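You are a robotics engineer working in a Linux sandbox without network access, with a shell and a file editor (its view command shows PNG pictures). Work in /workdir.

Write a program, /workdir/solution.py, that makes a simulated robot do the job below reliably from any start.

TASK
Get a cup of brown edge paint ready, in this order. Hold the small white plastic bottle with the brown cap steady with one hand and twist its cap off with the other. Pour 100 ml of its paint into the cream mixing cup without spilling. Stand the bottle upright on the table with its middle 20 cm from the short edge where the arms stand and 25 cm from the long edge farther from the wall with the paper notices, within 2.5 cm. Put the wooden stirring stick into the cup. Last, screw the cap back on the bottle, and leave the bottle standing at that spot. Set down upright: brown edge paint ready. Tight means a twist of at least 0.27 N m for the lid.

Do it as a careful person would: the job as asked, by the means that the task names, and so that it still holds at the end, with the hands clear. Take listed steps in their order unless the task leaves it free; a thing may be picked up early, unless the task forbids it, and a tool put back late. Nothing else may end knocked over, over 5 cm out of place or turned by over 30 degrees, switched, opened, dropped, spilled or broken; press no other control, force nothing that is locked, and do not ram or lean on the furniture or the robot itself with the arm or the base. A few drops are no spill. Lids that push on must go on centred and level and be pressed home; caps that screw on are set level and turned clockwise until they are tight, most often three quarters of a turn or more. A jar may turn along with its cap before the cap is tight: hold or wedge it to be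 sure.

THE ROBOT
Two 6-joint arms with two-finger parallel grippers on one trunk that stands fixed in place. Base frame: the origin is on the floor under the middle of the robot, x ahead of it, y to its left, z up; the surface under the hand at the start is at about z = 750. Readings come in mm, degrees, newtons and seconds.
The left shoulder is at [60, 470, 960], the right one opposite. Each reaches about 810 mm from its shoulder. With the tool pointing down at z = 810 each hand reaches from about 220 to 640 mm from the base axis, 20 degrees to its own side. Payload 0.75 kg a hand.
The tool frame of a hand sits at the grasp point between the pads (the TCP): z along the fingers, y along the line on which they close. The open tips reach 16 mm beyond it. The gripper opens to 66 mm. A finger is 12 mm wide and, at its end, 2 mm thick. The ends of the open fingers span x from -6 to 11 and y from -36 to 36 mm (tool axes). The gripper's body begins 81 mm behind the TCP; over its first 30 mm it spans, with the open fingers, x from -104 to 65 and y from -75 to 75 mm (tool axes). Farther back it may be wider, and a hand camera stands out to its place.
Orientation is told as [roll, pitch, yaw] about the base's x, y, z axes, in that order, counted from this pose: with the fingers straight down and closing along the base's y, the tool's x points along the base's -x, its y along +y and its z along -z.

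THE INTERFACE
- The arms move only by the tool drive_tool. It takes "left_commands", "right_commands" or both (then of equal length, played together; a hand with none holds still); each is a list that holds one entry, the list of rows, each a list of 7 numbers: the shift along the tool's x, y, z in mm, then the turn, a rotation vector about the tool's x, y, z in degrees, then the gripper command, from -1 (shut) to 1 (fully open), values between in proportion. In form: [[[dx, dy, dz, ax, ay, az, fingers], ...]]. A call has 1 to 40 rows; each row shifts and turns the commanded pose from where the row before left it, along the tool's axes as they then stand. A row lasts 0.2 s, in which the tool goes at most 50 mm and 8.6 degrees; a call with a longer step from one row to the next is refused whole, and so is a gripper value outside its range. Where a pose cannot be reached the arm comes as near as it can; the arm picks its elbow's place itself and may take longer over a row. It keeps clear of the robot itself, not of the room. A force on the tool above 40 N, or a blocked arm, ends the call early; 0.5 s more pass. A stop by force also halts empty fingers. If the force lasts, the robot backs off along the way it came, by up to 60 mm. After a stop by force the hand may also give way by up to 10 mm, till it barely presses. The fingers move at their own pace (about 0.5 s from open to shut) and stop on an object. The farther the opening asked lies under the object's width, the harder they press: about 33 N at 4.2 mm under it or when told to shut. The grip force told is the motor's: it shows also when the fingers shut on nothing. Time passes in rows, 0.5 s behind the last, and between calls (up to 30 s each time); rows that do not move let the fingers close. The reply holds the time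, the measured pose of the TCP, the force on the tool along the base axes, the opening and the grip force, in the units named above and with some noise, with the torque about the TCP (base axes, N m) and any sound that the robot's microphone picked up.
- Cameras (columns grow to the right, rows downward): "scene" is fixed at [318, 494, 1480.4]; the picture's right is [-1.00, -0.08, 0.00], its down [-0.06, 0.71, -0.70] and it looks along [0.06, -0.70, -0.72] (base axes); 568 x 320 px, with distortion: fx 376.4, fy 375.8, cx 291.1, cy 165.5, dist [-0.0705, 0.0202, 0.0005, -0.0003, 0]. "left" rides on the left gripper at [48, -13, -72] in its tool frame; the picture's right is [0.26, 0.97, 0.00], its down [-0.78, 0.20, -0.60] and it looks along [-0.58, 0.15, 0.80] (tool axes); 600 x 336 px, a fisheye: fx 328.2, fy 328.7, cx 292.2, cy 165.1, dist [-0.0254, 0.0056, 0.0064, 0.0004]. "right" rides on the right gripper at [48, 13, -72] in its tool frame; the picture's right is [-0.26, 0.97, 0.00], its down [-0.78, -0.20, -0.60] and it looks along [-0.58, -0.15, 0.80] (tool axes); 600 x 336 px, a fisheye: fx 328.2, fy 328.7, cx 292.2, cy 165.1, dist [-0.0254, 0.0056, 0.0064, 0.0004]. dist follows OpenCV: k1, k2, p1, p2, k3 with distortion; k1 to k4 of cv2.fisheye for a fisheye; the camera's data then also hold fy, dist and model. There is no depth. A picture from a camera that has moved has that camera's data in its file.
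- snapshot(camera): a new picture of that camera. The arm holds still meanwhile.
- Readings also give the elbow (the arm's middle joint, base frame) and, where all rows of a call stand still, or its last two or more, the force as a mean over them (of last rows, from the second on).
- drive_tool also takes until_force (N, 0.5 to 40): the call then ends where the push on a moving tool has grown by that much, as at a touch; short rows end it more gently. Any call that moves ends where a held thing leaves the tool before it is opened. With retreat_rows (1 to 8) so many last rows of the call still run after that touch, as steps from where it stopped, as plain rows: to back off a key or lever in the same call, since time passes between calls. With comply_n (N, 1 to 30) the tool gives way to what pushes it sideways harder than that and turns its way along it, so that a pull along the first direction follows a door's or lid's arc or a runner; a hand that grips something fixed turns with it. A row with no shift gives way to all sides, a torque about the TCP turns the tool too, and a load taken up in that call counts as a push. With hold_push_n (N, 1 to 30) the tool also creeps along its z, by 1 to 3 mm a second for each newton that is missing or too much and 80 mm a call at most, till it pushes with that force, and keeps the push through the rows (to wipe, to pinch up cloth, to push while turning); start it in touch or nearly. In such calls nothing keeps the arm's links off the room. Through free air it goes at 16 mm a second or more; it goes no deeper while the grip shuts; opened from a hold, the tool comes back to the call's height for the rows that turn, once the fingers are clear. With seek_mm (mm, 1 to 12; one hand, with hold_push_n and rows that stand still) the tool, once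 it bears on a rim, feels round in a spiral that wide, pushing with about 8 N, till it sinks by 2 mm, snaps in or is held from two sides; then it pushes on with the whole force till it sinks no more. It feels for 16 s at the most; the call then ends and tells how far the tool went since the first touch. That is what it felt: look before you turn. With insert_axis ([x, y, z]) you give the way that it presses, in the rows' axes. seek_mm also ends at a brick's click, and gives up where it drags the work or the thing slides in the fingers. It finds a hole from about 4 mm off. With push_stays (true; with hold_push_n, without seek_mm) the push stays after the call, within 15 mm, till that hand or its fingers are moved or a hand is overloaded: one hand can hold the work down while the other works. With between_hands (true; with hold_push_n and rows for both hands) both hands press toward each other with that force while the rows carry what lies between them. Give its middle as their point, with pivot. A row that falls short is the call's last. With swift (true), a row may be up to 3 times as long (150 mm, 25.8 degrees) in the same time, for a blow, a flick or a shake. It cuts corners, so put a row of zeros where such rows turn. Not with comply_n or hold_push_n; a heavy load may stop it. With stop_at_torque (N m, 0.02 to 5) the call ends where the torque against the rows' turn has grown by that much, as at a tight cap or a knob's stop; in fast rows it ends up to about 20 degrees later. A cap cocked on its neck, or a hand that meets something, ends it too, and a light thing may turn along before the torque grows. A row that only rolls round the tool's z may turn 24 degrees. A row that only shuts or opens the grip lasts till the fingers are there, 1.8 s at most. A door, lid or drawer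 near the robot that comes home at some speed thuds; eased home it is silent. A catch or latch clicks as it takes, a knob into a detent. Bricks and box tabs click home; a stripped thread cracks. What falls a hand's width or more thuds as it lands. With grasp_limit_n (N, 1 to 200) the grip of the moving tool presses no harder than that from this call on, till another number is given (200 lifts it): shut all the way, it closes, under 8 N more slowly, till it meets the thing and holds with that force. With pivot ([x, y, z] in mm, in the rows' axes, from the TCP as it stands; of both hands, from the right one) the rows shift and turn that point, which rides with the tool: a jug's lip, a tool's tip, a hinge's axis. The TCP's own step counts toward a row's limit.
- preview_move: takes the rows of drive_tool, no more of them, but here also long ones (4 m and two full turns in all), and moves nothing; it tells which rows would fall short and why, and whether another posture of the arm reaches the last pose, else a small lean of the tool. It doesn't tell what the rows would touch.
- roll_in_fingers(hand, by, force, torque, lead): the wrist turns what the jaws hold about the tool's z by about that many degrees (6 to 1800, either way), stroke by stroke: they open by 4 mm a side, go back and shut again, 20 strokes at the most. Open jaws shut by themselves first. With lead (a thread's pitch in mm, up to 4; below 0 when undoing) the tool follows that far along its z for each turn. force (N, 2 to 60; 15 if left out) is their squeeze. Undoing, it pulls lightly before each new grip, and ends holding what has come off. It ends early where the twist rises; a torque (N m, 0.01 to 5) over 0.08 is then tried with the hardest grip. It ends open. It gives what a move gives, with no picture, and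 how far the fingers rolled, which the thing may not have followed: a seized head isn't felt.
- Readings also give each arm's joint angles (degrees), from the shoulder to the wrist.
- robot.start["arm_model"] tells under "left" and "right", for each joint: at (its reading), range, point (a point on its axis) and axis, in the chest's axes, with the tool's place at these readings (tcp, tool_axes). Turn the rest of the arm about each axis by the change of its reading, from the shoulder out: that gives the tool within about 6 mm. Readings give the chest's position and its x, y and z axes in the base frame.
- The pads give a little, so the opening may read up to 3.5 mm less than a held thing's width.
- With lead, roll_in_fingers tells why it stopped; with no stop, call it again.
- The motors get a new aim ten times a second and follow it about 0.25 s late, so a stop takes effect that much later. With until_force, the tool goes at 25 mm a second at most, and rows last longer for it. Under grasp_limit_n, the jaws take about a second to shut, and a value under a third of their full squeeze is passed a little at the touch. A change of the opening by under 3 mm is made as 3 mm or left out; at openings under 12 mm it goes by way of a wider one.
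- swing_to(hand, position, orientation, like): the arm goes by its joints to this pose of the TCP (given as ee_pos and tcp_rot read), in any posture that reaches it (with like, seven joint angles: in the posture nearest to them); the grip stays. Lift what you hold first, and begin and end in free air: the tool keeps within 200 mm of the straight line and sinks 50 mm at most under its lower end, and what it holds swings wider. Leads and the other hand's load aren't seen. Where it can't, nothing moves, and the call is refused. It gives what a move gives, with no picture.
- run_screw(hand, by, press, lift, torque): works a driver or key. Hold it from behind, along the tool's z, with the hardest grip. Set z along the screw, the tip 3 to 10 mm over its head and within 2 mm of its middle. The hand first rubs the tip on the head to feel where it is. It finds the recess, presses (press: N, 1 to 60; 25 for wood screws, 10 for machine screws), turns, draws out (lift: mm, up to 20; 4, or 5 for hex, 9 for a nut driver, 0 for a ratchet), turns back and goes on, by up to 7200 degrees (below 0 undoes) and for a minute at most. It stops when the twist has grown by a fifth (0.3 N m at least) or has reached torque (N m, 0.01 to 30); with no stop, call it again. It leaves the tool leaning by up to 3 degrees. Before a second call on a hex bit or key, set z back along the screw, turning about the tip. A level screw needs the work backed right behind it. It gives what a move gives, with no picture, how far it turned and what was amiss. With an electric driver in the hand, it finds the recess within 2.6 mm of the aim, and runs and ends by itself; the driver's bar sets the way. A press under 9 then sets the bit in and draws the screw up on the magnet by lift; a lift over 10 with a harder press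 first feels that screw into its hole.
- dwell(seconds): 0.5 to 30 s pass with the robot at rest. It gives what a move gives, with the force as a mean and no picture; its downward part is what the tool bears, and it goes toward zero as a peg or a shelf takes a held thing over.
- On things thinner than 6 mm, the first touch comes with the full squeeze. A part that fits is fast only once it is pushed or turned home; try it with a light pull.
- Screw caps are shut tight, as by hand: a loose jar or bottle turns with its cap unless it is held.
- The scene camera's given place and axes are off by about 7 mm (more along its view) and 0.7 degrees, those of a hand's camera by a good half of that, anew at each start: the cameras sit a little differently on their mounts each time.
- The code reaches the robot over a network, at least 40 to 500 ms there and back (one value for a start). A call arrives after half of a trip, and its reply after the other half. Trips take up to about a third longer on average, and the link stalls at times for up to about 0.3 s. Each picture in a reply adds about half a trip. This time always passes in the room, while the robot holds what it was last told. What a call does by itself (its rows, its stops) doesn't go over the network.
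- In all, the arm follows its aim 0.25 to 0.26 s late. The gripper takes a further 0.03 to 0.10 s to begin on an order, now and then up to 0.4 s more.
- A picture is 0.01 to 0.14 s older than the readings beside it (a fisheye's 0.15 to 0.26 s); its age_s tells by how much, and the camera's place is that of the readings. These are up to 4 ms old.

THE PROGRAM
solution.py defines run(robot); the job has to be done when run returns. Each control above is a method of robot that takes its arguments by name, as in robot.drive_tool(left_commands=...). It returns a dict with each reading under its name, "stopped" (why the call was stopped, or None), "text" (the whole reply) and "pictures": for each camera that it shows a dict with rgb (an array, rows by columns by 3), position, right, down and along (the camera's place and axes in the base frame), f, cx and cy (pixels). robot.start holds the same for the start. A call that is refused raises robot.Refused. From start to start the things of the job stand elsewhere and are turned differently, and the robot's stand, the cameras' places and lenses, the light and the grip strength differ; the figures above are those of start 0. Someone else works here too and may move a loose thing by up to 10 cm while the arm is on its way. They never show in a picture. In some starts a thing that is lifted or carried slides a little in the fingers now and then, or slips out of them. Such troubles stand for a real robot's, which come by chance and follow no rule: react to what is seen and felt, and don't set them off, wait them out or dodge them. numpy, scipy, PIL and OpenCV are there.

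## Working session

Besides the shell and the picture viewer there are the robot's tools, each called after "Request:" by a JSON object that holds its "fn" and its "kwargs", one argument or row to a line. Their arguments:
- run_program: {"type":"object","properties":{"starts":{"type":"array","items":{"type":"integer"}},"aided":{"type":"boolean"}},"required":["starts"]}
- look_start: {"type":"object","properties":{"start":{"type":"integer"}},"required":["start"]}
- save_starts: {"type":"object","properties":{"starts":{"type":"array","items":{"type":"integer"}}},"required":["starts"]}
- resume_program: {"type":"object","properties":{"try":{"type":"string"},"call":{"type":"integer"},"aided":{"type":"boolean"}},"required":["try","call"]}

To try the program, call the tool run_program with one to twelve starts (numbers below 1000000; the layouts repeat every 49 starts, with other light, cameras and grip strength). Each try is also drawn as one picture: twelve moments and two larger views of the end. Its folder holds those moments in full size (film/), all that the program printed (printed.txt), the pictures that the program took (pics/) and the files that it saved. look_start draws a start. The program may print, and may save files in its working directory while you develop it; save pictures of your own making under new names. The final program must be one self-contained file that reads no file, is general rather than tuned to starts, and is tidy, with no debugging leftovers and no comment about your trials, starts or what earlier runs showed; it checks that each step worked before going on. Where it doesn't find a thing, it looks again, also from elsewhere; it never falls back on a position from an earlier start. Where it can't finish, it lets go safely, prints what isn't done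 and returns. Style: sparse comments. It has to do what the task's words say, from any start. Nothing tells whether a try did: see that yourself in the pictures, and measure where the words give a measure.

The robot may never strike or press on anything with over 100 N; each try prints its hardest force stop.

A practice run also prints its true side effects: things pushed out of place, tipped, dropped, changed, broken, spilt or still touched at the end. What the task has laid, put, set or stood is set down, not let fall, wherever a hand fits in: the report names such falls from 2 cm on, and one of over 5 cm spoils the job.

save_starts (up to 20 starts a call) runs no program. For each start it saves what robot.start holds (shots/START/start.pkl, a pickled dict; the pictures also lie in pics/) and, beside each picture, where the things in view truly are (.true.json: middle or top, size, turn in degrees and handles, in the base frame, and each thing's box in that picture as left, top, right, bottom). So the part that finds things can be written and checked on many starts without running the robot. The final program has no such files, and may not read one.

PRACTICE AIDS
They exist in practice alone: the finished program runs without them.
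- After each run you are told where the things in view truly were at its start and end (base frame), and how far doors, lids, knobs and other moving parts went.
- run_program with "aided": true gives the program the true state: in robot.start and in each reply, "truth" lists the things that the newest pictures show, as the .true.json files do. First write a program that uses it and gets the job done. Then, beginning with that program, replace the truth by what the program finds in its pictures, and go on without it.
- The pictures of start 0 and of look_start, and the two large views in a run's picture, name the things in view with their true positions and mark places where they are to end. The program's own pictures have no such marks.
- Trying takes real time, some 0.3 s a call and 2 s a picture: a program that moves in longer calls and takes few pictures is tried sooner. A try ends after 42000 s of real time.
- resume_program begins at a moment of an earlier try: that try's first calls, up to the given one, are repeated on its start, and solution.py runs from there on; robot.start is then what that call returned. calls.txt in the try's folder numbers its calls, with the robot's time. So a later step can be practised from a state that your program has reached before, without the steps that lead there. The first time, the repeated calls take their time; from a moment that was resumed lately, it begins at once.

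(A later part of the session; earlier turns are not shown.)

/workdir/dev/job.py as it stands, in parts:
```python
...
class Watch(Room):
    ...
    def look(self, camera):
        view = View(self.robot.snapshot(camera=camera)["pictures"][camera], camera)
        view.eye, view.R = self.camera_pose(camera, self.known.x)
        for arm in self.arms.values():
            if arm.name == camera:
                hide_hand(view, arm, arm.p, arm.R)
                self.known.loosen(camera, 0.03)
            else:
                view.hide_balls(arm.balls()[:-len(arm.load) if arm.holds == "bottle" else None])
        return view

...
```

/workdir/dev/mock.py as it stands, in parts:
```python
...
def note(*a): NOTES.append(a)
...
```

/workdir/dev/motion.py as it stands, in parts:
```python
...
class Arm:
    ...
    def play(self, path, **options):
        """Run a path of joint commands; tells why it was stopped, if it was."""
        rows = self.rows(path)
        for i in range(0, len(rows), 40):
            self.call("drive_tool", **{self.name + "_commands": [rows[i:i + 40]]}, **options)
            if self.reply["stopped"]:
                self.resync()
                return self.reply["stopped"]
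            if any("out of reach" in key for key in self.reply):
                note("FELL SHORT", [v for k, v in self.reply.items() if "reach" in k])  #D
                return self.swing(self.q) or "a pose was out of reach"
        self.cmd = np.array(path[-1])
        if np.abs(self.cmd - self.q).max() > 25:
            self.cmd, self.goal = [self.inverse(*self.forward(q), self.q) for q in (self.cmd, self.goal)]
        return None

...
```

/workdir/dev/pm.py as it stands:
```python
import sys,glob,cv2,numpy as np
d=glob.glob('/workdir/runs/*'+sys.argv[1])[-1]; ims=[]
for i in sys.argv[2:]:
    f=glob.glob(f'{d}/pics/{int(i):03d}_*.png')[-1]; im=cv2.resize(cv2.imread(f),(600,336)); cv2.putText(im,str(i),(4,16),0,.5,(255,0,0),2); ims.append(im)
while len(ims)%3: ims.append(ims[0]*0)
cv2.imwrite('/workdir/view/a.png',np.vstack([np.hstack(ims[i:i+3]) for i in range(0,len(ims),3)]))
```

Request:
{"fn": "run_program", "kwargs": {
  "starts": [19632],
  "aided": true
}}

```text
start 19632: the program ran to its end; ended at 135 s after 49 calls; force stops 0; side effects: none; picture: runs/045_start19632/film.png
truly, at the start (base frame, mm): brown paint bottle middle [353.0, -64.0, 824.0], turned 108.0 degrees; mixing cup middle [519.0, -4.0, 795.0], turned 6.0 degrees; steel table top [830.0, -220.0, 750.0], turned -90.0 degrees; stirring stick middle [245.0, 24.0, 752.0], turned 46.0 degrees; lid middle [353.0, -64.0, 893.0], turned 108.0 degrees; leather tab middle [339.0, -273.0, 751.0], turned -40.0 degrees; leather tab middle [347.0, -286.0, 753.0], turned -79.0 degrees; leather tab middle [399.0, -224.0, 751.0], turned -45.0 degrees; leather tab middle [382.0, -270.0, 754.0], turned 33.0 degrees; leather tab middle [370.0, -275.0, 752.0], turned 75.0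 degrees; leather tab middle [246.0, -286.0, 751.0], turned -66.0 degrees; leather tab middle [270.0, -297.0, 751.0], turned -68.0 degrees; leather tab middle [419.0, -258.0, 758.0], turned 1.0 degrees; leather tab middle [409.0, -277.0, 757.0], turned 5.0 degrees; leather tab middle [416.0, -268.0, 756.0], turned -33.0 degrees; leather tab middle [378.0, -317.0, 761.0], turned 74.0 degrees
truly, at the end (base frame, mm): brown paint bottle middle [353.0, -64.0, 824.0], turned 108.0 degrees; mixing cup middle [519.0, -4.0, 795.0], turned 6.0 degrees; steel table top [830.0, -220.0, 750.0], turned -90.0 degrees; stirring stick middle [245.0, 24.0, 752.0], turned 46.0 degrees; pink paint box flap middle [264.0, -452.0, 807.0], turned to -0.0 degrees (shut 0.0, open 115.0); edge paint box middle [260.0, -494.0, 788.0], turned -95.0 degrees; pink box roller middle [258.0, -524.0, 794.0], turned to 0.0 degrees (shut 0.0, open 360.0); round bamboo stand middle [274.0, -499.0, 759.0], turned -90.0 degrees; leather tab middle [240.0, -368.0, 751.0], turned -58.0 degrees; leather tab middle [325.0, -418.0, 755.0], turned -63.0 degrees; leather tab middle [321.0, -375.0, 760.0], turned -30.0 degrees; leather tab middle [319.0, -396.0, 754.0], turned -45.0 degrees; leather tab middle [343.0, -399.0, 759.0], turned -43.0 degrees; leather tab middle [332.0, -376.0, 758.0], turned 3.0 degrees; leather tab middle [344.0, -436.0, 755.0], turned -35.0 degrees; leather tab middle [323.0, -382.0, 753.0], turned -13.0 degrees
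truly, parts that move: pink paint box flap turns from 0 (shut) to 115 (open) degrees: -0 at the start, -0 to -0 on the way, -0 at the end; pink box roller turns from 0 (shut) to 360 (open) degrees: 0 at the start, 0 to 0 on the way, 0 at the end
survey 0; survey: the bottle is not where it seemed to be
make_room 49; Brown edge paint ready: 0 ml in the cup, the cap turned to 0.00 N m, the bottle 56 mm from its spot.
```

```bash
cd /workdir && python dev/final.py && grep -v "truth\|plan look" runs/040_start19632/notes.txt | cut -c1-200
```

```text
unused defs []
unused attrs set()
unused globals set()
2143 lines; longest 155grep: runs/040_start19632/notes.txt: No such file or directory
```

```bash
cd /workdir && cp solution.py dev/final_046.py.txt && grep -c "note(\|#D" solution.py; grep -n "WORK_SPAN\|0.022" solution.py; grep -v "truth\|plan look" runs/045_start19632/notes.txt | cut -c1-160 | head -14
```

```text
0
661:    return bool(g < 0.7 and r > max(1.05 * g, g + 0.022, 0.96 * b) and g > 0.8 * b)
990:    WORK_SPAN = 1000.0
1122:        good = np.maximum(away(self.left.shoulder), away(self.right.shoulder)) < self.WORK_SPAN
#0 0s ===== survey
#1 0s learn scene bottle True [-805.   362.1   -0.     0.3   -0.2] 8.6
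#2 0s learn scene cup True [-509.6    9.8    0.1    0.5   -0.2] 2.9
#5 10s learn left cup True [ -2.2 -10.5   4.6   0.5   2.3] 1.4
#7 16s learn left cup True [-5.2 -1.2 -2.6 -2.3  0.9] 5.8
#9 21s TROUBLE Traceback (most recent call last):
  File "solution.py", line 2157, in attempt
    step()
    ~~~~^^
  File "solution.py", line 1230, in survey
    self.calibrate(self.left)
    ~~~~~~~~~~~~~~^^^^^^^^^^^
  File "solution.py", line 1196, in calibrate
    raise Stuck(f"the {name} is not where it seemed to be")
```

Request:
{"fn": "run_program", "kwargs": {
  "starts": [24504,24508,24512,24518,24520,24528,24532,24536,24544,24546,24547,24548]
}}

```text
start 24504: the program ran to its end; ended at 476 s after 286 calls; force stops 0; side effects: none; picture: runs/046_start24504/film.png
truly, at the start (base frame, mm): brown paint bottle middle [343.0, -45.0, 824.0], turned 39.0 degrees; mixing cup middle [402.0, 68.0, 795.0], turned -98.0 degrees; steel table top [830.0, -170.0, 750.0], turned -90.0 degrees; stirring stick middle [286.0, 100.0, 752.0], turned 19.0 degrees; lid middle [343.0, -45.0, 893.0], turned 39.0 degrees; leather tab middle [246.0, -236.0, 751.0], turned -66.0 degrees; leather tab middle [339.0, -222.0, 751.0], turned -40.0 degrees; leather tab middle [399.0, -174.0, 751.0], turned -45.0 degrees; leather tab middle [270.0, -247.0, 751.0], turned -68.0 degrees; leather tab middle [224.0, -243.0, 751.0], turned -88.0 degrees; leather tab middle [347.0, -236.0, 753.0], turned -79.0 degrees; leather tab middle [370.0, -225.0, 752.0], turned 75.0 degrees; leather tab middle [382.0, -220.0, 754.0], turned 33.0 degrees; leather tab middle [419.0, -208.0, 758.0], turned 1.0 degrees; leather tab middle [416.0, -218.0, 756.0], turned -33.0 degrees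; leather tab middle [365.0, -248.0, 751.0], turned -96.0 degrees
truly, at the end (base frame, mm): brown paint bottle middle [401.0, -42.0, 824.0], turned 78.0 degrees; mixing cup middle [402.0, 68.0, 795.0], turned -98.0 degrees; steel table top [830.0, -170.0, 750.0], turned -90.0 degrees; stirring stick middle [415.0, 79.0, 819.0], turned -139.0 degrees; pink paint box flap middle [264.0, -402.0, 807.0], turned to -0.0 degrees (shut 0.0, open 115.0); pink box roller middle [258.0, -474.0, 794.0], turned to 0.0 degrees (shut 0.0, open 360.0); edge paint box middle [260.0, -444.0, 788.0], turned -95.0 degrees; round bamboo stand middle [274.0, -448.0, 759.0], turned -90.0 degrees; leather tab middle [325.0, -368.0, 755.0], turned -63.0 degrees; leather tab middle [344.0, -386.0, 755.0], turned -35.0 degrees; leather tab middle [240.0, -318.0, 751.0], turned -58.0 degrees; leather tab middle [360.0, -394.0, 761.0], turned 11.0 degrees; leather tab middle [319.0, -346.0, 754.0], turned -45.0 degrees; leather tab middle [339.0, -373.0, 752.0], turned 10.0 degrees; leather tab middle [321.0, -325.0, 760.0], turned -30.0 degrees; leather tab middle [334.0, -356.0, 752.0], turned 20.0 degrees
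truly, parts that move: pink paint box flap turns from 0 (shut) to 115 (open) degrees: -0 at the start, -0 to -0 on the way, -0 at the end; pink box roller turns from 0 (shut) to 360 (open) degrees: 0 at the start, 0 to 0 on the way, 0 at the end
Brown edge paint ready: 102 ml in the cup, the cap turned to 0.45 N m, the bottle 3 mm from its spot.

start 24508: the program ran to its end; ended at 433 s after 306 calls; force stops 0; side effects: none; picture: runs/046_start24508/film.png
truly, at the start (base frame, mm): brown paint bottle middle [420.0, -61.0, 824.0], turned 18.0 degrees; mixing cup middle [504.0, 149.0, 795.0], turned -12.0 degrees; steel table top [880.0, -170.0, 750.0], turned -90.0 degrees; stirring stick middle [349.0, 73.0, 752.0], turned 142.0 degrees; lid middle [420.0, -61.0, 893.0], turned 18.0 degrees; leather tab middle [296.0, -236.0, 751.0], turned -66.0 degrees; leather tab middle [274.0, -243.0, 751.0], turned -88.0 degrees; leather tab middle [320.0, -247.0, 751.0], turned -68.0 degrees; leather tab middle [389.0, -222.0, 751.0], turned -40.0 degrees; leather tab middle [397.0, -236.0, 753.0], turned -79.0 degrees; leather tab middle [420.0, -225.0, 752.0], turned 75.0 degrees; leather tab middle [432.0, -220.0, 754.0], turned 33.0 degrees; leather tab middle [449.0, -174.0, 751.0], turned -45.0 degrees; leather tab middle [415.0, -248.0, 751.0], turned -96.0 degrees; leather tab middle [290.0, -318.0, 751.0], turned -58.0 degrees; leather tab middle [428.0, -267.0, 761.0], turned 74.0 degrees
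truly, at the end (base frame, mm): brown paint bottle middle [454.0, -36.0, 824.0], turned 21.0 degrees; mixing cup middle [504.0, 149.0, 795.0], turned -12.0 degrees; stirring stick middle [516.0, 161.0, 819.0], turned 48.0 degrees; pink paint box flap middle [314.0, -402.0, 807.0], turned to -0.0 degrees (shut 0.0, open 115.0); pink box roller middle [308.0, -474.0, 794.0], turned to 0.0 degrees (shut 0.0, open 360.0); edge paint box middle [310.0, -444.0, 788.0], turned -95.0 degrees; round bamboo stand middle [324.0, -448.0, 759.0], turned -90.0 degrees; leather tab middle [290.0, -318.0, 751.0], turned -58.0 degrees; leather tab middle [375.0, -368.0, 755.0], turned -63.0 degrees; leather tab middle [369.0, -346.0, 754.0], turned -45.0 degrees; leather tab middle [394.0, -386.0, 755.0], turned -35.0 degrees; leather tab middle [371.0, -325.0, 760.0], turned -30.0 degrees; leather tab middle [389.0, -373.0, 752.0], turned 10.0 degrees; leather tab middle [410.0, -394.0, 761.0], turned 11.0 degrees; leather tab middle [384.0, -356.0, 752.0], turned 20.0 degrees; leather tab middle [393.0, -349.0, 759.0], turned -43.0 degrees
truly, parts that move: pink paint box flap turns from 0 (shut) to 115 (open) degrees: -0 at the start, -0 to -0 on the way, -0 at the end; pink box roller turns from 0 (shut) to 360 (open) degrees: 0 at the start, 0 to 0 on the way, 0 at the end
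Brown edge paint ready: 103 ml in the cup, the cap turned to 0.47 N m, the bottle 5 mm from its spot.

start 24512: the program ran to its end; ended at 563 s after 361 calls; force stops 0; side effects: none; picture: runs/046_start24512/film.png
truly, at the start (base frame, mm): brown paint bottle middle [419.0, -143.0, 824.0], turned 48.0 degrees; mixing cup middle [398.0, 4.0, 795.0], turned 11.0 degrees; steel table top [830.0, -220.0, 750.0], turned -90.0 degrees; stirring stick middle [249.0, -85.0, 752.0], turned -73.0 degrees; lid middle [419.0, -143.0, 893.0], turned 48.0 degrees; pink paint box flap middle [264.0, -452.0, 807.0], turned to -0.0 degrees (shut 0.0, open 115.0); leather tab middle [378.0, -317.0, 761.0], turned 74.0 degrees; leather tab middle [362.0, -342.0, 761.0], turned -64.0 degrees; leather tab middle [385.0, -340.0, 763.0], turned 6.0 degrees; leather tab middle [347.0, -286.0, 753.0], turned -79.0 degrees; leather tab middle [341.0, -345.0, 758.0], turned 54.0 degrees; leather tab middle [339.0, -273.0, 751.0], turned -40.0 degrees; leather tab middle [388.0, -325.0, 759.0], turned -56.0 degrees; leather tab middle [378.0, -334.0, 758.0], turned 43.0 degrees; leather tab middle [370.0, -275.0, 752.0], turned 75.0 degrees; leather tab middle [382.0, -270.0, 754.0], turned 33.0 degrees
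truly, at the end (base frame, mm): brown paint bottle middle [404.0, -91.0, 824.0], turned 57.0 degrees; mixing cup middle [411.0, 36.0, 795.0], turned 20.0 degrees; steel table top [830.0, -220.0, 750.0], turned -90.0 degrees; stirring stick middle [425.0, 46.0, 820.0], turned -135.0 degrees; pink paint box flap middle [264.0, -452.0, 807.0], turned to -0.0 degrees (shut 0.0, open 115.0); edge paint box middle [260.0, -494.0, 788.0], turned -95.0 degrees; pink box roller middle [258.0, -524.0, 794.0], turned to 0.0 degrees (shut 0.0, open 360.0); round bamboo stand middle [274.0, -499.0, 759.0], turned -90.0 degrees; leather tab middle [240.0, -368.0, 751.0], turned -58.0 degrees; leather tab middle [325.0, -418.0, 755.0], turned -63.0 degrees; leather tab middle [321.0, -375.0, 760.0], turned -30.0 degrees; leather tab middle [319.0, -396.0, 754.0], turned -45.0 degrees; leather tab middle [343.0, -399.0, 759.0], turned -43.0 degrees; leather tab middle [332.0, -376.0, 758.0], turned 3.0 degrees; leather tab middle [344.0, -436.0, 755.0], turned -35.0 degrees; leather tab middle [323.0, -382.0, 753.0], turned -13.0 degrees
truly, parts that move: pink paint box flap turns from 0 (shut) to 115 (open) degrees: -0 at the start, -0 to -0 on the way, -0 at the end; pink box roller turns from 0 (shut) to 360 (open) degrees: 0 at the start, 0 to 0 on the way, 0 at the end
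Brown edge paint ready: 99 ml in the cup, the cap turned to 0.46 N m, the bottle 1 mm from its spot.

start 24518: the program ran to its end; ended at 561 s after 333 calls; force stops 0; side effects: none; picture: runs/046_start24518/film.png
truly, at the start (base frame, mm): brown paint bottle middle [475.0, -149.0, 824.0], turned 87.0 degrees; mixing cup middle [588.0, -53.0, 795.0], turned -21.0 degrees; steel table top [830.0, -270.0, 750.0], turned -90.0 degrees; stirring stick middle [346.0, -78.0, 752.0], turned -6.0 degrees; lid middle [475.0, -149.0, 893.0], turned 87.0 degrees; leather tab middle [399.0, -274.0, 751.0], turned -45.0 degrees; leather tab middle [419.0, -308.0, 758.0], turned 1.0 degrees; leather tab middle [416.0, -318.0, 756.0], turned -33.0 degrees; leather tab middle [382.0, -320.0, 754.0], turned 33.0 degrees; leather tab middle [409.0, -327.0, 757.0], turned 5.0 degrees; leather tab middle [426.0, -303.0, 753.0], turned 3.0 degrees; leather tab middle [370.0, -325.0, 752.0], turned 75.0 degrees; leather tab middle [445.0, -320.0, 758.0], turned -39.0 degrees; leather tab middle [408.0, -321.0, 752.0], turned 15.0 degrees; leather tab middle [339.0, -322.0, 751.0], turned -40.0 degrees; leather tab middle [408.0, -349.0, 758.0], turned -36.0 degrees
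truly, at the end (base frame, mm): brown paint bottle middle [402.0, -142.0, 824.0], turned 84.0 degrees; mixing cup middle [588.0, -53.0, 795.0], turned -21.0 degrees; steel table top [830.0, -270.0, 750.0], turned -90.0 degrees; stirring stick middle [589.0, -36.0, 819.0], turned -96.0 degrees; pink paint box flap middle [264.0, -502.0, 807.0], turned to -0.0 degrees (shut 0.0, open 115.0); edge paint box middle [260.0, -544.0, 788.0], turned -95.0 degrees; pink box roller middle [258.0, -574.0, 794.0], turned to 0.0 degrees (shut 0.0, open 360.0); leather tab middle [240.0, -418.0, 751.0], turned -58.0 degrees; leather tab middle [321.0, -425.0, 760.0], turned -30.0 degrees; leather tab middle [319.0, -446.0, 754.0], turned -45.0 degrees; leather tab middle [332.0, -426.0, 758.0], turned 3.0 degrees; leather tab middle [325.0, -468.0, 755.0], turned -63.0 degrees; leather tab middle [323.0, -432.0, 753.0], turned -13.0 degrees; round bamboo stand middle [274.0, -548.0, 759.0], turned -90.0 degrees; leather tab middle [224.0, -343.0, 751.0], turned -88.0 degrees; leather tab middle [343.0, -449.0, 759.0], turned -43.0 degrees
truly, parts that move: pink paint box flap turns from 0 (shut) to 115 (open) degrees: -0 at the start, -0 to -0 on the way, -0 at the end; pink box roller turns from 0 (shut) to 360 (open) degrees: 0 at the start, 0 to 0 on the way, 0 at the end
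Brown edge paint ready: 104 ml in the cup, the cap turned to 0.50 N m, the bottle 3 mm from its spot.

start 24520: the program ran to its end; ended at 506 s after 327 calls; force stops 0; side effects: none; picture: runs/046_start24520/film.png
truly, at the start (base frame, mm): brown paint bottle middle [565.0, -102.0, 824.0], turned -149.0 degrees; mixing cup middle [570.0, 101.0, 795.0], turned 57.0 degrees; steel table top [880.0, -170.0, 750.0], turned -90.0 degrees; stirring stick middle [299.0, -2.0, 752.0], turned 38.0 degrees; lid middle [565.0, -102.0, 893.0], turned -149.0 degrees; leather tab middle [296.0, -236.0, 751.0], turned -66.0 degrees; leather tab middle [389.0, -222.0, 751.0], turned -40.0 degrees; leather tab middle [320.0, -247.0, 751.0], turned -68.0 degrees; leather tab middle [274.0, -243.0, 751.0], turned -88.0 degrees; leather tab middle [397.0, -236.0, 753.0], turned -79.0 degrees; leather tab middle [420.0, -225.0, 752.0], turned 75.0 degrees; leather tab middle [432.0, -220.0, 754.0], turned 33.0 degrees; leather tab middle [449.0, -174.0, 751.0], turned -45.0 degrees; leather tab middle [415.0, -248.0, 751.0], turned -96.0 degrees; leather tab middle [428.0, -267.0, 761.0], turned 74.0 degrees; leather tab middle [469.0, -208.0, 758.0], turned 1.0 degrees
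truly, at the end (base frame, mm): brown paint bottle middle [453.0, -41.0, 824.0], turned -147.0 degrees; mixing cup middle [570.0, 101.0, 795.0], turned 57.0 degrees; steel table top [880.0, -170.0, 750.0], turned -90.0 degrees; stirring stick middle [586.0, 106.0, 819.0], turned -162.0 degrees; pink paint box flap middle [314.0, -402.0, 807.0], turned to -0.0 degrees (shut 0.0, open 115.0); pink box roller middle [308.0, -474.0, 794.0], turned to 0.0 degrees (shut 0.0, open 360.0); edge paint box middle [310.0, -444.0, 788.0], turned -95.0 degrees; round bamboo stand middle [324.0, -448.0, 759.0], turned -90.0 degrees; leather tab middle [290.0, -318.0, 751.0], turned -58.0 degrees; leather tab middle [375.0, -368.0, 755.0], turned -63.0 degrees; leather tab middle [369.0, -346.0, 754.0], turned -45.0 degrees; leather tab middle [394.0, -386.0, 755.0], turned -35.0 degrees; leather tab middle [371.0, -325.0, 760.0], turned -30.0 degrees; leather tab middle [389.0, -373.0, 752.0], turned 10.0 degrees; leather tab middle [410.0, -394.0, 761.0], turned 11.0 degrees; leather tab middle [384.0, -356.0, 752.0], turned 20.0 degrees
truly, parts that move: pink paint box flap turns from 0 (shut) to 115 (open) degrees: -0 at the start, -0 to -0 on the way, -0 at the end; pink box roller turns from 0 (shut) to 360 (open) degrees: 0 at the start, 0 to 0 on the way, 0 at the end
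Brown edge paint ready: 102 ml in the cup, the cap turned to 0.47 N m, the bottle 1 mm from its spot.

start 24528: the program ran to its end; ended at 521 s after 412 calls; force stops 0; side effects: none; picture: runs/046_start24528/film.png
truly, at the start (base frame, mm): brown paint bottle middle [523.0, -122.0, 824.0], turned 179.0 degrees; mixing cup middle [452.0, 20.0, 795.0], turned 14.0 degrees; steel table top [830.0, -220.0, 750.0], turned -90.0 degrees; stirring stick middle [283.0, -12.0, 752.0], turned 178.0 degrees; lid middle [523.0, -122.0, 893.0], turned 179.0 degrees; leather tab middle [339.0, -272.0, 751.0], turned -40.0 degrees; leather tab middle [399.0, -224.0, 751.0], turned -45.0 degrees; leather tab middle [347.0, -286.0, 753.0], turned -79.0 degrees; leather tab middle [382.0, -270.0, 754.0], turned 33.0 degrees; leather tab middle [370.0, -275.0, 752.0], turned 75.0 degrees; leather tab middle [246.0, -286.0, 751.0], turned -66.0 degrees; leather tab middle [419.0, -258.0, 758.0], turned 1.0 degrees; leather tab middle [270.0, -297.0, 751.0], turned -68.0 degrees; leather tab middle [409.0, -277.0, 757.0], turned 5.0 degrees; leather tab middle [416.0, -268.0, 756.0], turned -33.0 degrees; leather tab middle [378.0, -317.0, 761.0], turned 74.0 degrees
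truly, at the end (base frame, mm): brown paint bottle middle [404.0, -90.0, 824.0], turned -176.0 degrees; mixing cup middle [452.0, 20.0, 795.0], turned 14.0 degrees; steel table top [830.0, -220.0, 750.0], turned -90.0 degrees; stirring stick middle [460.0, 34.0, 819.0], turned 59.0 degrees; pink paint box flap middle [264.0, -452.0, 807.0], turned to -0.0 degrees (shut 0.0, open 115.0); edge paint box middle [260.0, -494.0, 788.0], turned -95.0 degrees; pink box roller middle [258.0, -524.0, 794.0], turned to 0.0 degrees (shut 0.0, open 360.0); round bamboo stand middle [274.0, -498.0, 759.0], turned -90.0 degrees; leather tab middle [240.0, -368.0, 751.0], turned -58.0 degrees; leather tab middle [325.0, -418.0, 755.0], turned -63.0 degrees; leather tab middle [321.0, -375.0, 760.0], turned -30.0 degrees; leather tab middle [319.0, -396.0, 754.0], turned -45.0 degrees; leather tab middle [343.0, -399.0, 759.0], turned -43.0 degrees; leather tab middle [332.0, -376.0, 758.0], turned 3.0 degrees; leather tab middle [323.0, -382.0, 753.0], turned -13.0 degrees; leather tab middle [344.0, -436.0, 755.0], turned -35.0 degrees
truly, parts that move: pink paint box flap turns from 0 (shut) to 115 (open) degrees: -0 at the start, -0 to -0 on the way, -0 at the end; pink box roller turns from 0 (shut) to 360 (open) degrees: 0 at the start, 0 to 0 on the way, 0 at the end
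Brown edge paint ready: 97 ml in the cup, the cap turned to 0.44 N m, the bottle 4 mm from its spot.

start 24532: the program ran to its end; ended at 431 s after 286 calls; force stops 0; side effects: none; picture: runs/046_start24532/film.png
truly, at the start (base frame, mm): brown paint bottle middle [353.0, -64.0, 824.0], turned 108.0 degrees; mixing cup middle [519.0, -4.0, 795.0], turned 6.0 degrees; steel table top [830.0, -220.0, 750.0], turned -90.0 degrees; stirring stick middle [245.0, 24.0, 752.0], turned 46.0 degrees; lid middle [353.0, -64.0, 893.0], turned 108.0 degrees; leather tab middle [339.0, -272.0, 751.0], turned -40.0 degrees; leather tab middle [399.0, -224.0, 751.0], turned -45.0 degrees; leather tab middle [382.0, -270.0, 754.0], turned 33.0 degrees; leather tab middle [347.0, -286.0, 753.0], turned -79.0 degrees; leather tab middle [370.0, -275.0, 752.0], turned 75.0 degrees; leather tab middle [419.0, -258.0, 758.0], turned 1.0 degrees; leather tab middle [246.0, -286.0, 751.0], turned -66.0 degrees; leather tab middle [270.0, -297.0, 751.0], turned -68.0 degrees; leather tab middle [416.0, -268.0, 756.0], turned -33.0 degrees; leather tab middle [409.0, -277.0, 757.0], turned 5.0 degrees; leather tab middle [365.0, -298.0, 751.0], turned -96.0 degrees
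truly, at the end (base frame, mm): brown paint bottle middle [407.0, -86.0, 824.0], turned 119.0 degrees; mixing cup middle [519.0, -4.0, 795.0], turned 6.0 degrees; stirring stick middle [536.0, -6.0, 819.0], turned -7.0 degrees; pink paint box flap middle [264.0, -452.0, 807.0], turned to -0.0 degrees (shut 0.0, open 115.0); edge paint box middle [260.0, -494.0, 788.0], turned -95.0 degrees; pink box roller middle [258.0, -524.0, 794.0], turned to 0.0 degrees (shut 0.0, open 360.0); round bamboo stand middle [274.0, -498.0, 759.0], turned -90.0 degrees; leather tab middle [240.0, -368.0, 751.0], turned -58.0 degrees; leather tab middle [325.0, -418.0, 755.0], turned -63.0 degrees; leather tab middle [319.0, -396.0, 754.0], turned -45.0 degrees; leather tab middle [321.0, -375.0, 760.0], turned -30.0 degrees; leather tab middle [343.0, -399.0, 759.0], turned -43.0 degrees; leather tab middle [344.0, -436.0, 755.0], turned -35.0 degrees; leather tab middle [332.0, -376.0, 758.0], turned 3.0 degrees; leather tab middle [339.0, -423.0, 752.0], turned 10.0 degrees; leather tab middle [334.0, -406.0, 752.0], turned 20.0 degrees
truly, parts that move: pink paint box flap turns from 0 (shut) to 115 (open) degrees: -0 at the start, -0 to -0 on the way, -0 at the end; pink box roller turns from 0 (shut) to 360 (open) degrees: 0 at the start, 0 to 0 on the way, 0 at the end
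Brown edge paint ready: 103 ml in the cup, the cap turned to 0.50 N m, the bottle 5 mm from its spot.

start 24536: the program ran to its end; ended at 293 s after 240 calls; force stops 0; side effects: brown bottle/cap is still touched; picture: runs/046_start24536/film.png
truly, at the start (base frame, mm): brown paint bottle middle [414.0, -121.0, 824.0], turned 23.0 degrees; mixing cup middle [492.0, 25.0, 795.0], turned 36.0 degrees; steel table top [880.0, -270.0, 750.0], turned -90.0 degrees; stirring stick middle [296.0, -141.0, 752.0], turned 51.0 degrees; lid middle [414.0, -121.0, 893.0], turned 23.0 degrees; leather tab middle [296.0, -336.0, 751.0], turned -66.0 degrees; leather tab middle [274.0, -343.0, 751.0], turned -88.0 degrees; leather tab middle [320.0, -347.0, 751.0], turned -68.0 degrees; leather tab middle [388.0, -323.0, 751.0], turned -40.0 degrees; leather tab middle [397.0, -336.0, 753.0], turned -79.0 degrees; leather tab middle [420.0, -325.0, 752.0], turned 75.0 degrees; leather tab middle [432.0, -320.0, 754.0], turned 33.0 degrees; leather tab middle [449.0, -274.0, 751.0], turned -45.0 degrees; leather tab middle [415.0, -348.0, 751.0], turned -96.0 degrees; leather tab middle [428.0, -367.0, 761.0], turned 74.0 degrees; leather tab middle [391.0, -395.0, 758.0], turned 54.0 degrees
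truly, at the end (base frame, mm): brown paint bottle middle [450.0, -144.0, 824.0], turned 31.0 degrees; mixing cup middle [492.0, 25.0, 795.0], turned 36.0 degrees; stirring stick middle [271.0, -118.0, 752.0], turned 51.0 degrees; lid middle [233.0, -441.0, 999.0], turned 50.0 degrees; leather tab middle [296.0, -336.0, 751.0], turned -66.0 degrees; leather tab middle [274.0, -343.0, 751.0], turned -88.0 degrees; pink paint box flap middle [314.0, -502.0, 807.0], turned to -0.0 degrees (shut 0.0, open 115.0); leather tab middle [320.0, -347.0, 751.0], turned -68.0 degrees; leather tab middle [388.0, -323.0, 751.0], turned -40.0 degrees; leather tab middle [449.0, -274.0, 751.0], turned -45.0 degrees; leather tab middle [397.0, -336.0, 753.0], turned -79.0 degrees; leather tab middle [420.0, -325.0, 752.0], turned 75.0 degrees; leather tab middle [432.0, -320.0, 754.0], turned 33.0 degrees; edge paint box middle [310.0, -544.0, 788.0], turned -95.0 degrees; pink box roller middle [308.0, -574.0, 794.0], turned to 0.0 degrees (shut 0.0, open 360.0); leather tab middle [290.0, -418.0, 751.0], turned -58.0 degrees
truly, parts that move: pink paint box flap turns from 0 (shut) to 115 (open) degrees: -0 at the start, -0 to -0 on the way, -0 at the end; pink box roller turns from 0 (shut) to 360 (open) degrees: 0 at the start, 0 to 0 on the way, 0 at the end
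put_stick_in: the left hand was stopped: a pose was out of reach
put_stick_in: it found no way there; nothing moved
put_stick_in: it found no way there; nothing moved
put_stick_in: it found no way there; nothing moved
give_up: it found no way there; nothing moved
give_up: it found no way there; nothing moved
give_up: it found no way there; nothing moved
give_up: it found no way there; nothing moved
Not done: put the stick into the cup
Not done: screw the cap back on
Not done: leave the bottle at its spot

start 24544: the program ran to its end; ended at 502 s after 301 calls; force stops 0; side effects: none; picture: runs/046_start24544/film.png
truly, at the start (base frame, mm): brown paint bottle middle [298.0, -211.0, 824.0], turned 56.0 degrees; mixing cup middle [555.0, -79.0, 795.0], turned -34.0 degrees; steel table top [830.0, -220.0, 750.0], turned -90.0 degrees; stirring stick middle [249.0, -67.0, 752.0], turned 110.0 degrees; lid middle [298.0, -211.0, 893.0], turned 56.0 degrees; leather tab middle [378.0, -317.0, 761.0], turned 74.0 degrees; leather tab middle [385.0, -340.0, 763.0], turned 6.0 degrees; leather tab middle [362.0, -342.0, 761.0], turned -64.0 degrees; leather tab middle [388.0, -325.0, 759.0], turned -56.0 degrees; leather tab middle [408.0, -299.0, 758.0], turned -36.0 degrees; leather tab middle [379.0, -334.0, 758.0], turned 43.0 degrees; leather tab middle [409.0, -277.0, 757.0], turned 5.0 degrees; leather tab middle [414.0, -295.0, 757.0], turned 11.0 degrees; leather tab middle [422.0, -320.0, 758.0], turned 38.0 degrees; leather tab middle [415.0, -323.0, 756.0], turned -9.0 degrees; leather tab middle [379.0, -329.0, 754.0], turned 31.0 degrees
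truly, at the end (base frame, mm): brown paint bottle middle [407.0, -93.0, 824.0], turned 73.0 degrees; mixing cup middle [555.0, -79.0, 795.0], turned -34.0 degrees; stirring stick middle [570.0, -86.0, 819.0], turned -26.0 degrees; pink paint box flap middle [264.0, -452.0, 807.0], turned to -0.0 degrees (shut 0.0, open 115.0); edge paint box middle [260.0, -494.0, 788.0], turned -95.0 degrees; pink box roller middle [258.0, -524.0, 794.0], turned to 0.0 degrees (shut 0.0, open 360.0); round bamboo stand middle [274.0, -498.0, 759.0], turned -90.0 degrees; leather tab middle [240.0, -368.0, 751.0], turned -58.0 degrees; leather tab middle [325.0, -418.0, 755.0], turned -63.0 degrees; leather tab middle [321.0, -375.0, 760.0], turned -30.0 degrees; leather tab middle [319.0, -396.0, 754.0], turned -45.0 degrees; leather tab middle [343.0, -399.0, 759.0], turned -43.0 degrees; leather tab middle [332.0, -376.0, 758.0], turned 3.0 degrees; leather tab middle [323.0, -382.0, 753.0], turned -13.0 degrees; leather tab middle [344.0, -436.0, 755.0], turned -35.0 degrees; leather tab middle [334.0, -406.0, 752.0], turned 20.0 degrees
truly, parts that move: pink paint box flap turns from 0 (shut) to 115 (open) degrees: -0 at the start, -0 to -0 on the way, -0 at the end; pink box roller turns from 0 (shut) to 360 (open) degrees: 0 at the start, 0 to 0 on the way, 0 at the end
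Brown edge paint ready: 97 ml in the cup, the cap turned to 0.51 N m, the bottle 6 mm from its spot.

start 24546: the program ran to its end; ended at 433 s after 309 calls; force stops 0; side effects: none; picture: runs/046_start24546/film.png
truly, at the start (base frame, mm): brown paint bottle middle [559.0, 12.0, 824.0], turned -105.0 degrees; mixing cup middle [637.0, 190.0, 795.0], turned 15.0 degrees; steel table top [955.0, 149.0, 750.0], turned -45.0 degrees; stirring stick middle [384.0, -102.0, 752.0], turned -22.0 degrees; lid middle [559.0, 12.0, 893.0], turned -105.0 degrees
truly, at the end (base frame, mm): brown paint bottle middle [563.0, -66.0, 824.0], turned -110.0 degrees; mixing cup middle [637.0, 190.0, 795.0], turned 15.0 degrees; steel table top [955.0, 149.0, 750.0], turned -45.0 degrees; stirring stick middle [635.0, 207.0, 820.0], turned -92.0 degrees; leather tab middle [578.0, -331.0, 751.0], turned -43.0 degrees
Brown edge paint ready: 98 ml in the cup, the cap turned to 0.49 N m, the bottle 4 mm from its spot.

start 24547: the program ran to its end; ended at 415 s after 305 calls; force stops 0; side effects: none; picture: runs/046_start24547/film.png
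truly, at the start (base frame, mm): brown paint bottle middle [418.0, -179.0, 824.0], turned -12.0 degrees; mixing cup middle [530.0, 18.0, 795.0], turned 144.0 degrees; steel table top [830.0, -270.0, 750.0], turned -90.0 degrees; stirring stick middle [293.0, 44.0, 752.0], turned -85.0 degrees; lid middle [418.0, -179.0, 893.0], turned -12.0 degrees; leather tab middle [399.0, -274.0, 751.0], turned -45.0 degrees; leather tab middle [419.0, -308.0, 758.0], turned 1.0 degrees; leather tab middle [382.0, -320.0, 754.0], turned 33.0 degrees; leather tab middle [416.0, -318.0, 756.0], turned -33.0 degrees; leather tab middle [426.0, -303.0, 753.0], turned 3.0 degrees; leather tab middle [409.0, -327.0, 757.0], turned 5.0 degrees; leather tab middle [370.0, -325.0, 752.0], turned 75.0 degrees; leather tab middle [339.0, -322.0, 751.0], turned -40.0 degrees; leather tab middle [408.0, -321.0, 752.0], turned 15.0 degrees; leather tab middle [445.0, -320.0, 758.0], turned -39.0 degrees; leather tab middle [347.0, -336.0, 753.0], turned -79.0 degrees
truly, at the end (base frame, mm): brown paint bottle middle [404.0, -142.0, 824.0], turned -8.0 degrees; mixing cup middle [530.0, 18.0, 795.0], turned 144.0 degrees; steel table top [830.0, -270.0, 750.0], turned -90.0 degrees; stirring stick middle [547.0, 18.0, 819.0], turned -179.0 degrees; pink paint box flap middle [264.0, -502.0, 807.0], turned to -0.0 degrees (shut 0.0, open 115.0); edge paint box middle [260.0, -544.0, 788.0], turned -95.0 degrees; pink box roller middle [258.0, -574.0, 794.0], turned to 0.0 degrees (shut 0.0, open 360.0); leather tab middle [240.0, -418.0, 751.0], turned -58.0 degrees; leather tab middle [321.0, -425.0, 760.0], turned -30.0 degrees; leather tab middle [319.0, -446.0, 754.0], turned -45.0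 degrees; leather tab middle [332.0, -426.0, 758.0], turned 3.0 degrees; leather tab middle [325.0, -468.0, 755.0], turned -63.0 degrees; round bamboo stand middle [274.0, -548.0, 759.0], turned -90.0 degrees; leather tab middle [323.0, -432.0, 753.0], turned -13.0 degrees; leather tab middle [343.0, -449.0, 759.0], turned -43.0 degrees; leather tab middle [326.0, -402.0, 754.0], turned 37.0 degrees
truly, parts that move: pink paint box flap turns from 0 (shut) to 115 (open) degrees: -0 at the start, -0 to -0 on the way, -0 at the end; pink box roller turns from 0 (shut) to 360 (open) degrees: 0 at the start, 0 to 0 on the way, 0 at the end
Brown edge paint ready: 103 ml in the cup, the cap turned to 0.50 N m, the bottle 5 mm from its spot.

start 24548: the program ran to its end; ended at 590 s after 413 calls; force stops 0; side effects: none; picture: runs/046_start24548/film.png
truly, at the start (base frame, mm): brown paint bottle middle [409.0, -125.0, 824.0], turned -77.0 degrees; mixing cup middle [634.0, 25.0, 795.0], turned -153.0 degrees; steel table top [830.0, -270.0, 750.0], turned -90.0 degrees; stirring stick middle [361.0, 53.0, 752.0], turned 47.0 degrees; lid middle [409.0, -125.0, 893.0], turned -77.0 degrees; leather tab middle [399.0, -274.0, 751.0], turned -45.0 degrees; leather tab middle [419.0, -308.0, 758.0], turned 1.0 degrees; leather tab middle [382.0, -320.0, 754.0], turned 33.0 degrees; leather tab middle [416.0, -318.0, 756.0], turned -33.0 degrees; leather tab middle [370.0, -325.0, 752.0], turned 75.0 degrees; leather tab middle [409.0, -327.0, 757.0], turned 5.0 degrees; leather tab middle [426.0, -303.0, 753.0], turned 3.0 degrees; leather tab middle [339.0, -322.0, 751.0], turned -40.0 degrees; leather tab middle [408.0, -321.0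, 752.0], turned 15.0 degrees; leather tab middle [347.0, -336.0, 753.0], turned -79.0 degrees; leather tab middle [445.0, -320.0, 758.0], turned -39.0 degrees
truly, at the end (base frame, mm): brown paint bottle middle [403.0, -134.0, 824.0], turned -100.0 degrees; mixing cup middle [634.0, 25.0, 795.0], turned -153.0 degrees; steel table top [830.0, -270.0, 750.0], turned -90.0 degrees; stirring stick middle [647.0, 35.0, 819.0], turned 38.0 degrees; pink paint box flap middle [264.0, -502.0, 807.0], turned to -0.0 degrees (shut 0.0, open 115.0); edge paint box middle [260.0, -544.0, 788.0], turned -95.0 degrees; pink box roller middle [258.0, -574.0, 794.0], turned to 0.0 degrees (shut 0.0, open 360.0); leather tab middle [240.0, -418.0, 751.0], turned -58.0 degrees; leather tab middle [321.0, -425.0, 760.0], turned -30.0 degrees; leather tab middle [319.0, -446.0, 754.0], turned -45.0 degrees; leather tab middle [332.0, -426.0, 758.0], turned 3.0 degrees; leather tab middle [323.0, -432.0, 753.0], turned -13.0 degrees; leather tab middle [325.0, -468.0, 755.0], turned -63.0 degrees; leather tab middle [224.0, -343.0, 751.0], turned -88.0 degrees; leather tab middle [326.0, -402.0, 754.0], turned 37.0 degrees; leather tab middle [343.0, -449.0, 759.0], turned -43.0 degrees
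truly, parts that move: pink paint box flap turns from 0 (shut) to 115 (open) degrees: -0 at the start, -0 to -0 on the way, -0 at the end; pink box roller turns from 0 (shut) to 360 (open) degrees: 0 at the start, 0 to 0 on the way, 0 at the end
screw_cap: the cap is not between the fingers
screw_cap: the right hand finds no clear way to the cap
screw_cap: the cap is not between the fingers
screw_cap: the right hand finds no clear way to the cap
Not done: screw the cap back on
Not done: leave the bottle at its spot
```

View /workdir/runs/046_start24536/film.png

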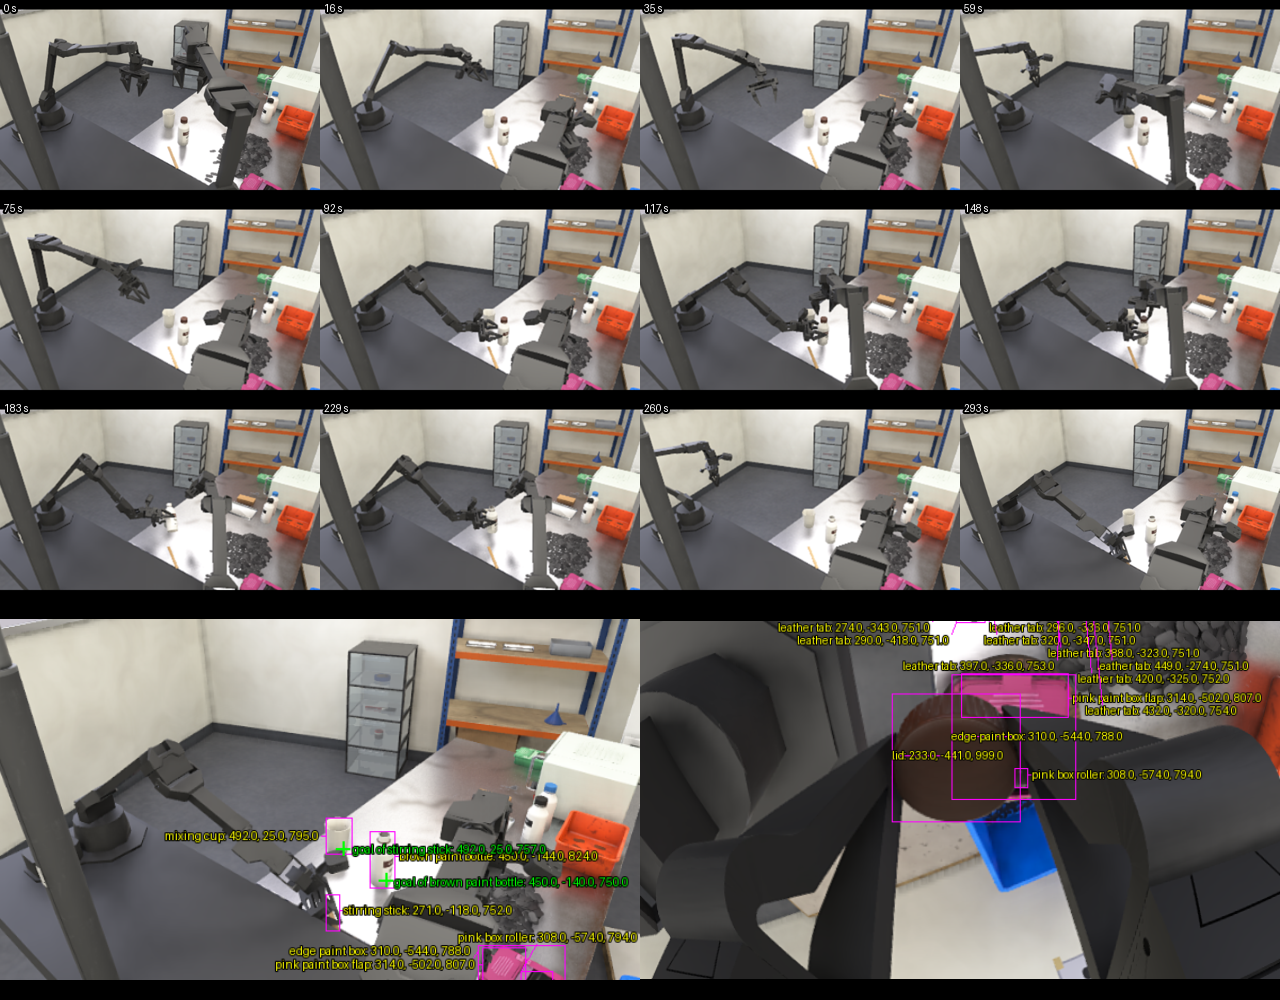

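```bash
cd /workdir; tail -62 runs/046_start24536/calls.txt | tr '\n' ';'; echo; ls runs/046_start24536/pics | grep png | tail -12 | tr '\n' ' '; echo; tail -175 runs/046_start24548/calls.txt | sed 's/drive_tool/d/;s/snapshot/SNAP/;s/ s / /' | tr '\n' ';'; echo; ls runs/046_start24548/pics | grep png | tail -50 | tr '\n' ' '
```

```text
172 213.2 s snapshot;173 214.2 s drive_tool;174 214.3 s snapshot;175 215.3 s drive_tool;176 215.4 s snapshot;177 216.5 s drive_tool;178 216.6 s snapshot;179 217.7 s drive_tool;180 217.8 s snapshot;181 219.6 s drive_tool;182 223.2 s dwell;183 223.3 s snapshot;184 223.5 s snapshot;185 223.8 s snapshot;186 228.5 s drive_tool;187 228.6 s snapshot;188 233.6 s drive_tool;189 233.7 s snapshot;190 236.3 s drive_tool;191 236.4 s snapshot;192 238.0 s drive_tool;193 238.8 s drive_tool;194 239.6 s drive_tool;195 240.4 s drive_tool;196 241.3 s drive_tool;197 243.5 s drive_tool;198 244.3 s drive_tool;199 245.1 s drive_tool;200 246.3 s drive_tool;201 249.1 s drive_tool;202 249.2 s snapshot;203 253.8 s drive_tool;204 255.4 s swing_to;205 259.8 s drive_tool;206 259.9 s snapshot;207 261.3 s drive_tool;208 266.5 s drive_tool;209 268.9 s drive_tool;210 269.8 s drive_tool;211 270.6 s drive_tool;212 271.4 s drive_tool;213 272.2 s drive_tool;214 274.0 s drive_tool;215 274.8 s drive_tool;216 277.6 s drive_tool;217 278.4 s swing_to;218 279.2 s drive_tool;219 280.0 s drive_tool;220 280.9 s drive_tool;221 282.1 s drive_tool;222 283.0 s drive_tool;223 283.8 s drive_tool;224 284.7 s drive_tool;225 285.5 s drive_tool;226 286.4 s drive_tool;227 287.2 s drive_tool;228 288.1 s drive_tool;229 288.9 s drive_tool;230 289.9 s drive_tool;231 290.7 s drive_tool;232 291.6 s drive_tool;233 292.4 s drive_tool;
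202_right.png 204_right.png 206_right.png 208_right.png 211_right.png 212_right.png 213_right.png 216_left.png 218_scene.png 220_left.png 232_left.png 237_scene.png 
239 331.8 d;240 332.7 d;241 333.7 d;242 335.2 d;243 341.0 d;244 341.1 SNAP;245 341.6 SNAP;246 344.2 d;247 345.0 d;248 345.8 d;249 346.7 d;250 346.8 SNAP;251 348.6 d;252 349.4 d;253 350.3 d;254 351.1 d;255 351.9 d;256 354.2 d;257 355.8 d;258 357.5 d;259 358.9 d;260 361.6 d;261 363.4 d;262 364.2 d;263 366.9 d;264 367.8 d;265 367.9 SNAP;266 368.4 SNAP;267 371.1 d;268 371.9 d;269 372.7 d;270 373.6 d;271 373.7 SNAP;272 375.7 d;273 376.5 d;274 377.4 d;275 378.2 d;276 379.1 d;277 381.4 d;278 383.0 d;279 384.6 d;280 386.1 d;281 388.7 d;282 390.5 d;283 391.4 d;284 394.1 d;285 395.0 d;286 395.1 SNAP;287 395.7 SNAP;288 397.7 d;289 398.5 d;290 399.4 d;291 399.5 SNAP;292 401.5 d;293 402.3 d;294 403.2 d;295 404.0 d;296 404.8 d;297 405.6 d;298 406.5 d;299 408.7 d;300 410.4 d;301 412.0 d;302 413.4 d;303 416.1 d;304 418.1 d;305 418.9 d;306 420.1 d;307 422.2 d;308 423.0 d;309 424.5 d;310 426.4 d;311 427.4 d;312 428.2 d;313 429.1 d;314 430.0 d;315 430.8 d;316 432.4 d;317 434.1 d;318 434.9 d;319 436.1 d;320 438.2 d;321 440.4 d;322 445.6 d;323 446.5 d;324 455.2 d;325 455.3 SNAP;326 457.5 d;327 458.4 d;328 459.2 d;329 460.0 d;330 460.9 d;331 461.0 SNAP;332 463.2 d;333 464.0 d;334 464.2 SNAP;335 468.1 d;336 468.2 SNAP;337 469.8 d;338 470.6 d;339 471.9 d;340 472.7 d;341 475.2 d;342 475.4 SNAP;343 477.3 d;344 478.1 d;345 480.3 d;346 481.2 d;347 486.9 d;348 487.1 SNAP;349 489.4 d;350 490.3 d;351 491.1 d;352 492.0 d;353 492.9 d;354 493.8 d;355 494.6 d;356 494.7 SNAP;357 497.1 d;358 497.9 d;359 498.8 d;360 499.6 d;361 500.4 d;362 501.3 d;363 502.1 d;364 502.2 SNAP;365 503.9 d;366 507.4 d;367 508.3 d;368 509.1 d;369 510.5 d;370 513.8 d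;371 515.0 d;372 516.0 d;373 516.8 d;374 517.9 d;375 520.1 d;376 523.8 d;377 524.8 d;378 530.5 d;379 530.6 SNAP;380 536.8 d;381 537.0 SNAP;382 538.4 d;383 539.2 d;384 540.1 d;385 540.9 d;386 543.4 d;387 543.5 SNAP;388 545.4 d;389 546.2 d;390 547.1 d;391 548.0 d;392 548.9 d;393 551.1 d;394 551.9 d;395 552.8 d;396 554.0 d;397 556.6 d;398 556.8 SNAP;399 561.9 d;400 563.5 swing_to;401 566.5 d;402 566.6 SNAP;403 571.4 d;404 571.5 SNAP;405 574.8 d;406 574.9 SNAP;407 578.6 d;408 578.8 SNAP;409 581.1 d;410 581.3 SNAP;411 588.8 d;412 589.6 d;413 590.4 d;
175_right.png 177_right.png 179_right.png 181_right.png 184_right.png 186_right.png 188_right.png 191_right.png 192_right.png 193_right.png 196_left.png 201_scene.png 203_left.png 212_left.png 216_scene.png 219_left.png 222_left.png 231_scene.png 233_scene.png 248_left.png 253_left.png 254_scene.png 259_left.png 266_left.png 276_right.png 277_right.png 282_right.png 298_right.png 299_right.png 305_right.png 321_right.png 322_right.png 326_right.png 362_right.png 369_right.png 372_right.png 374_scene.png 380_left.png 386_right.png 395_right.png 403_right.png 419_right.png 421_scene.png 427_left.png 438_left.png 443_scene.png 445_left.png 447_left.png 449_left.png 451_left.png 
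```

```bash
cd /workdir && python dev/pm.py 046_start24548 276 277 282 298 299 305 321 322 326 362 369 372 386 395 403
```

```text
(no output)
```

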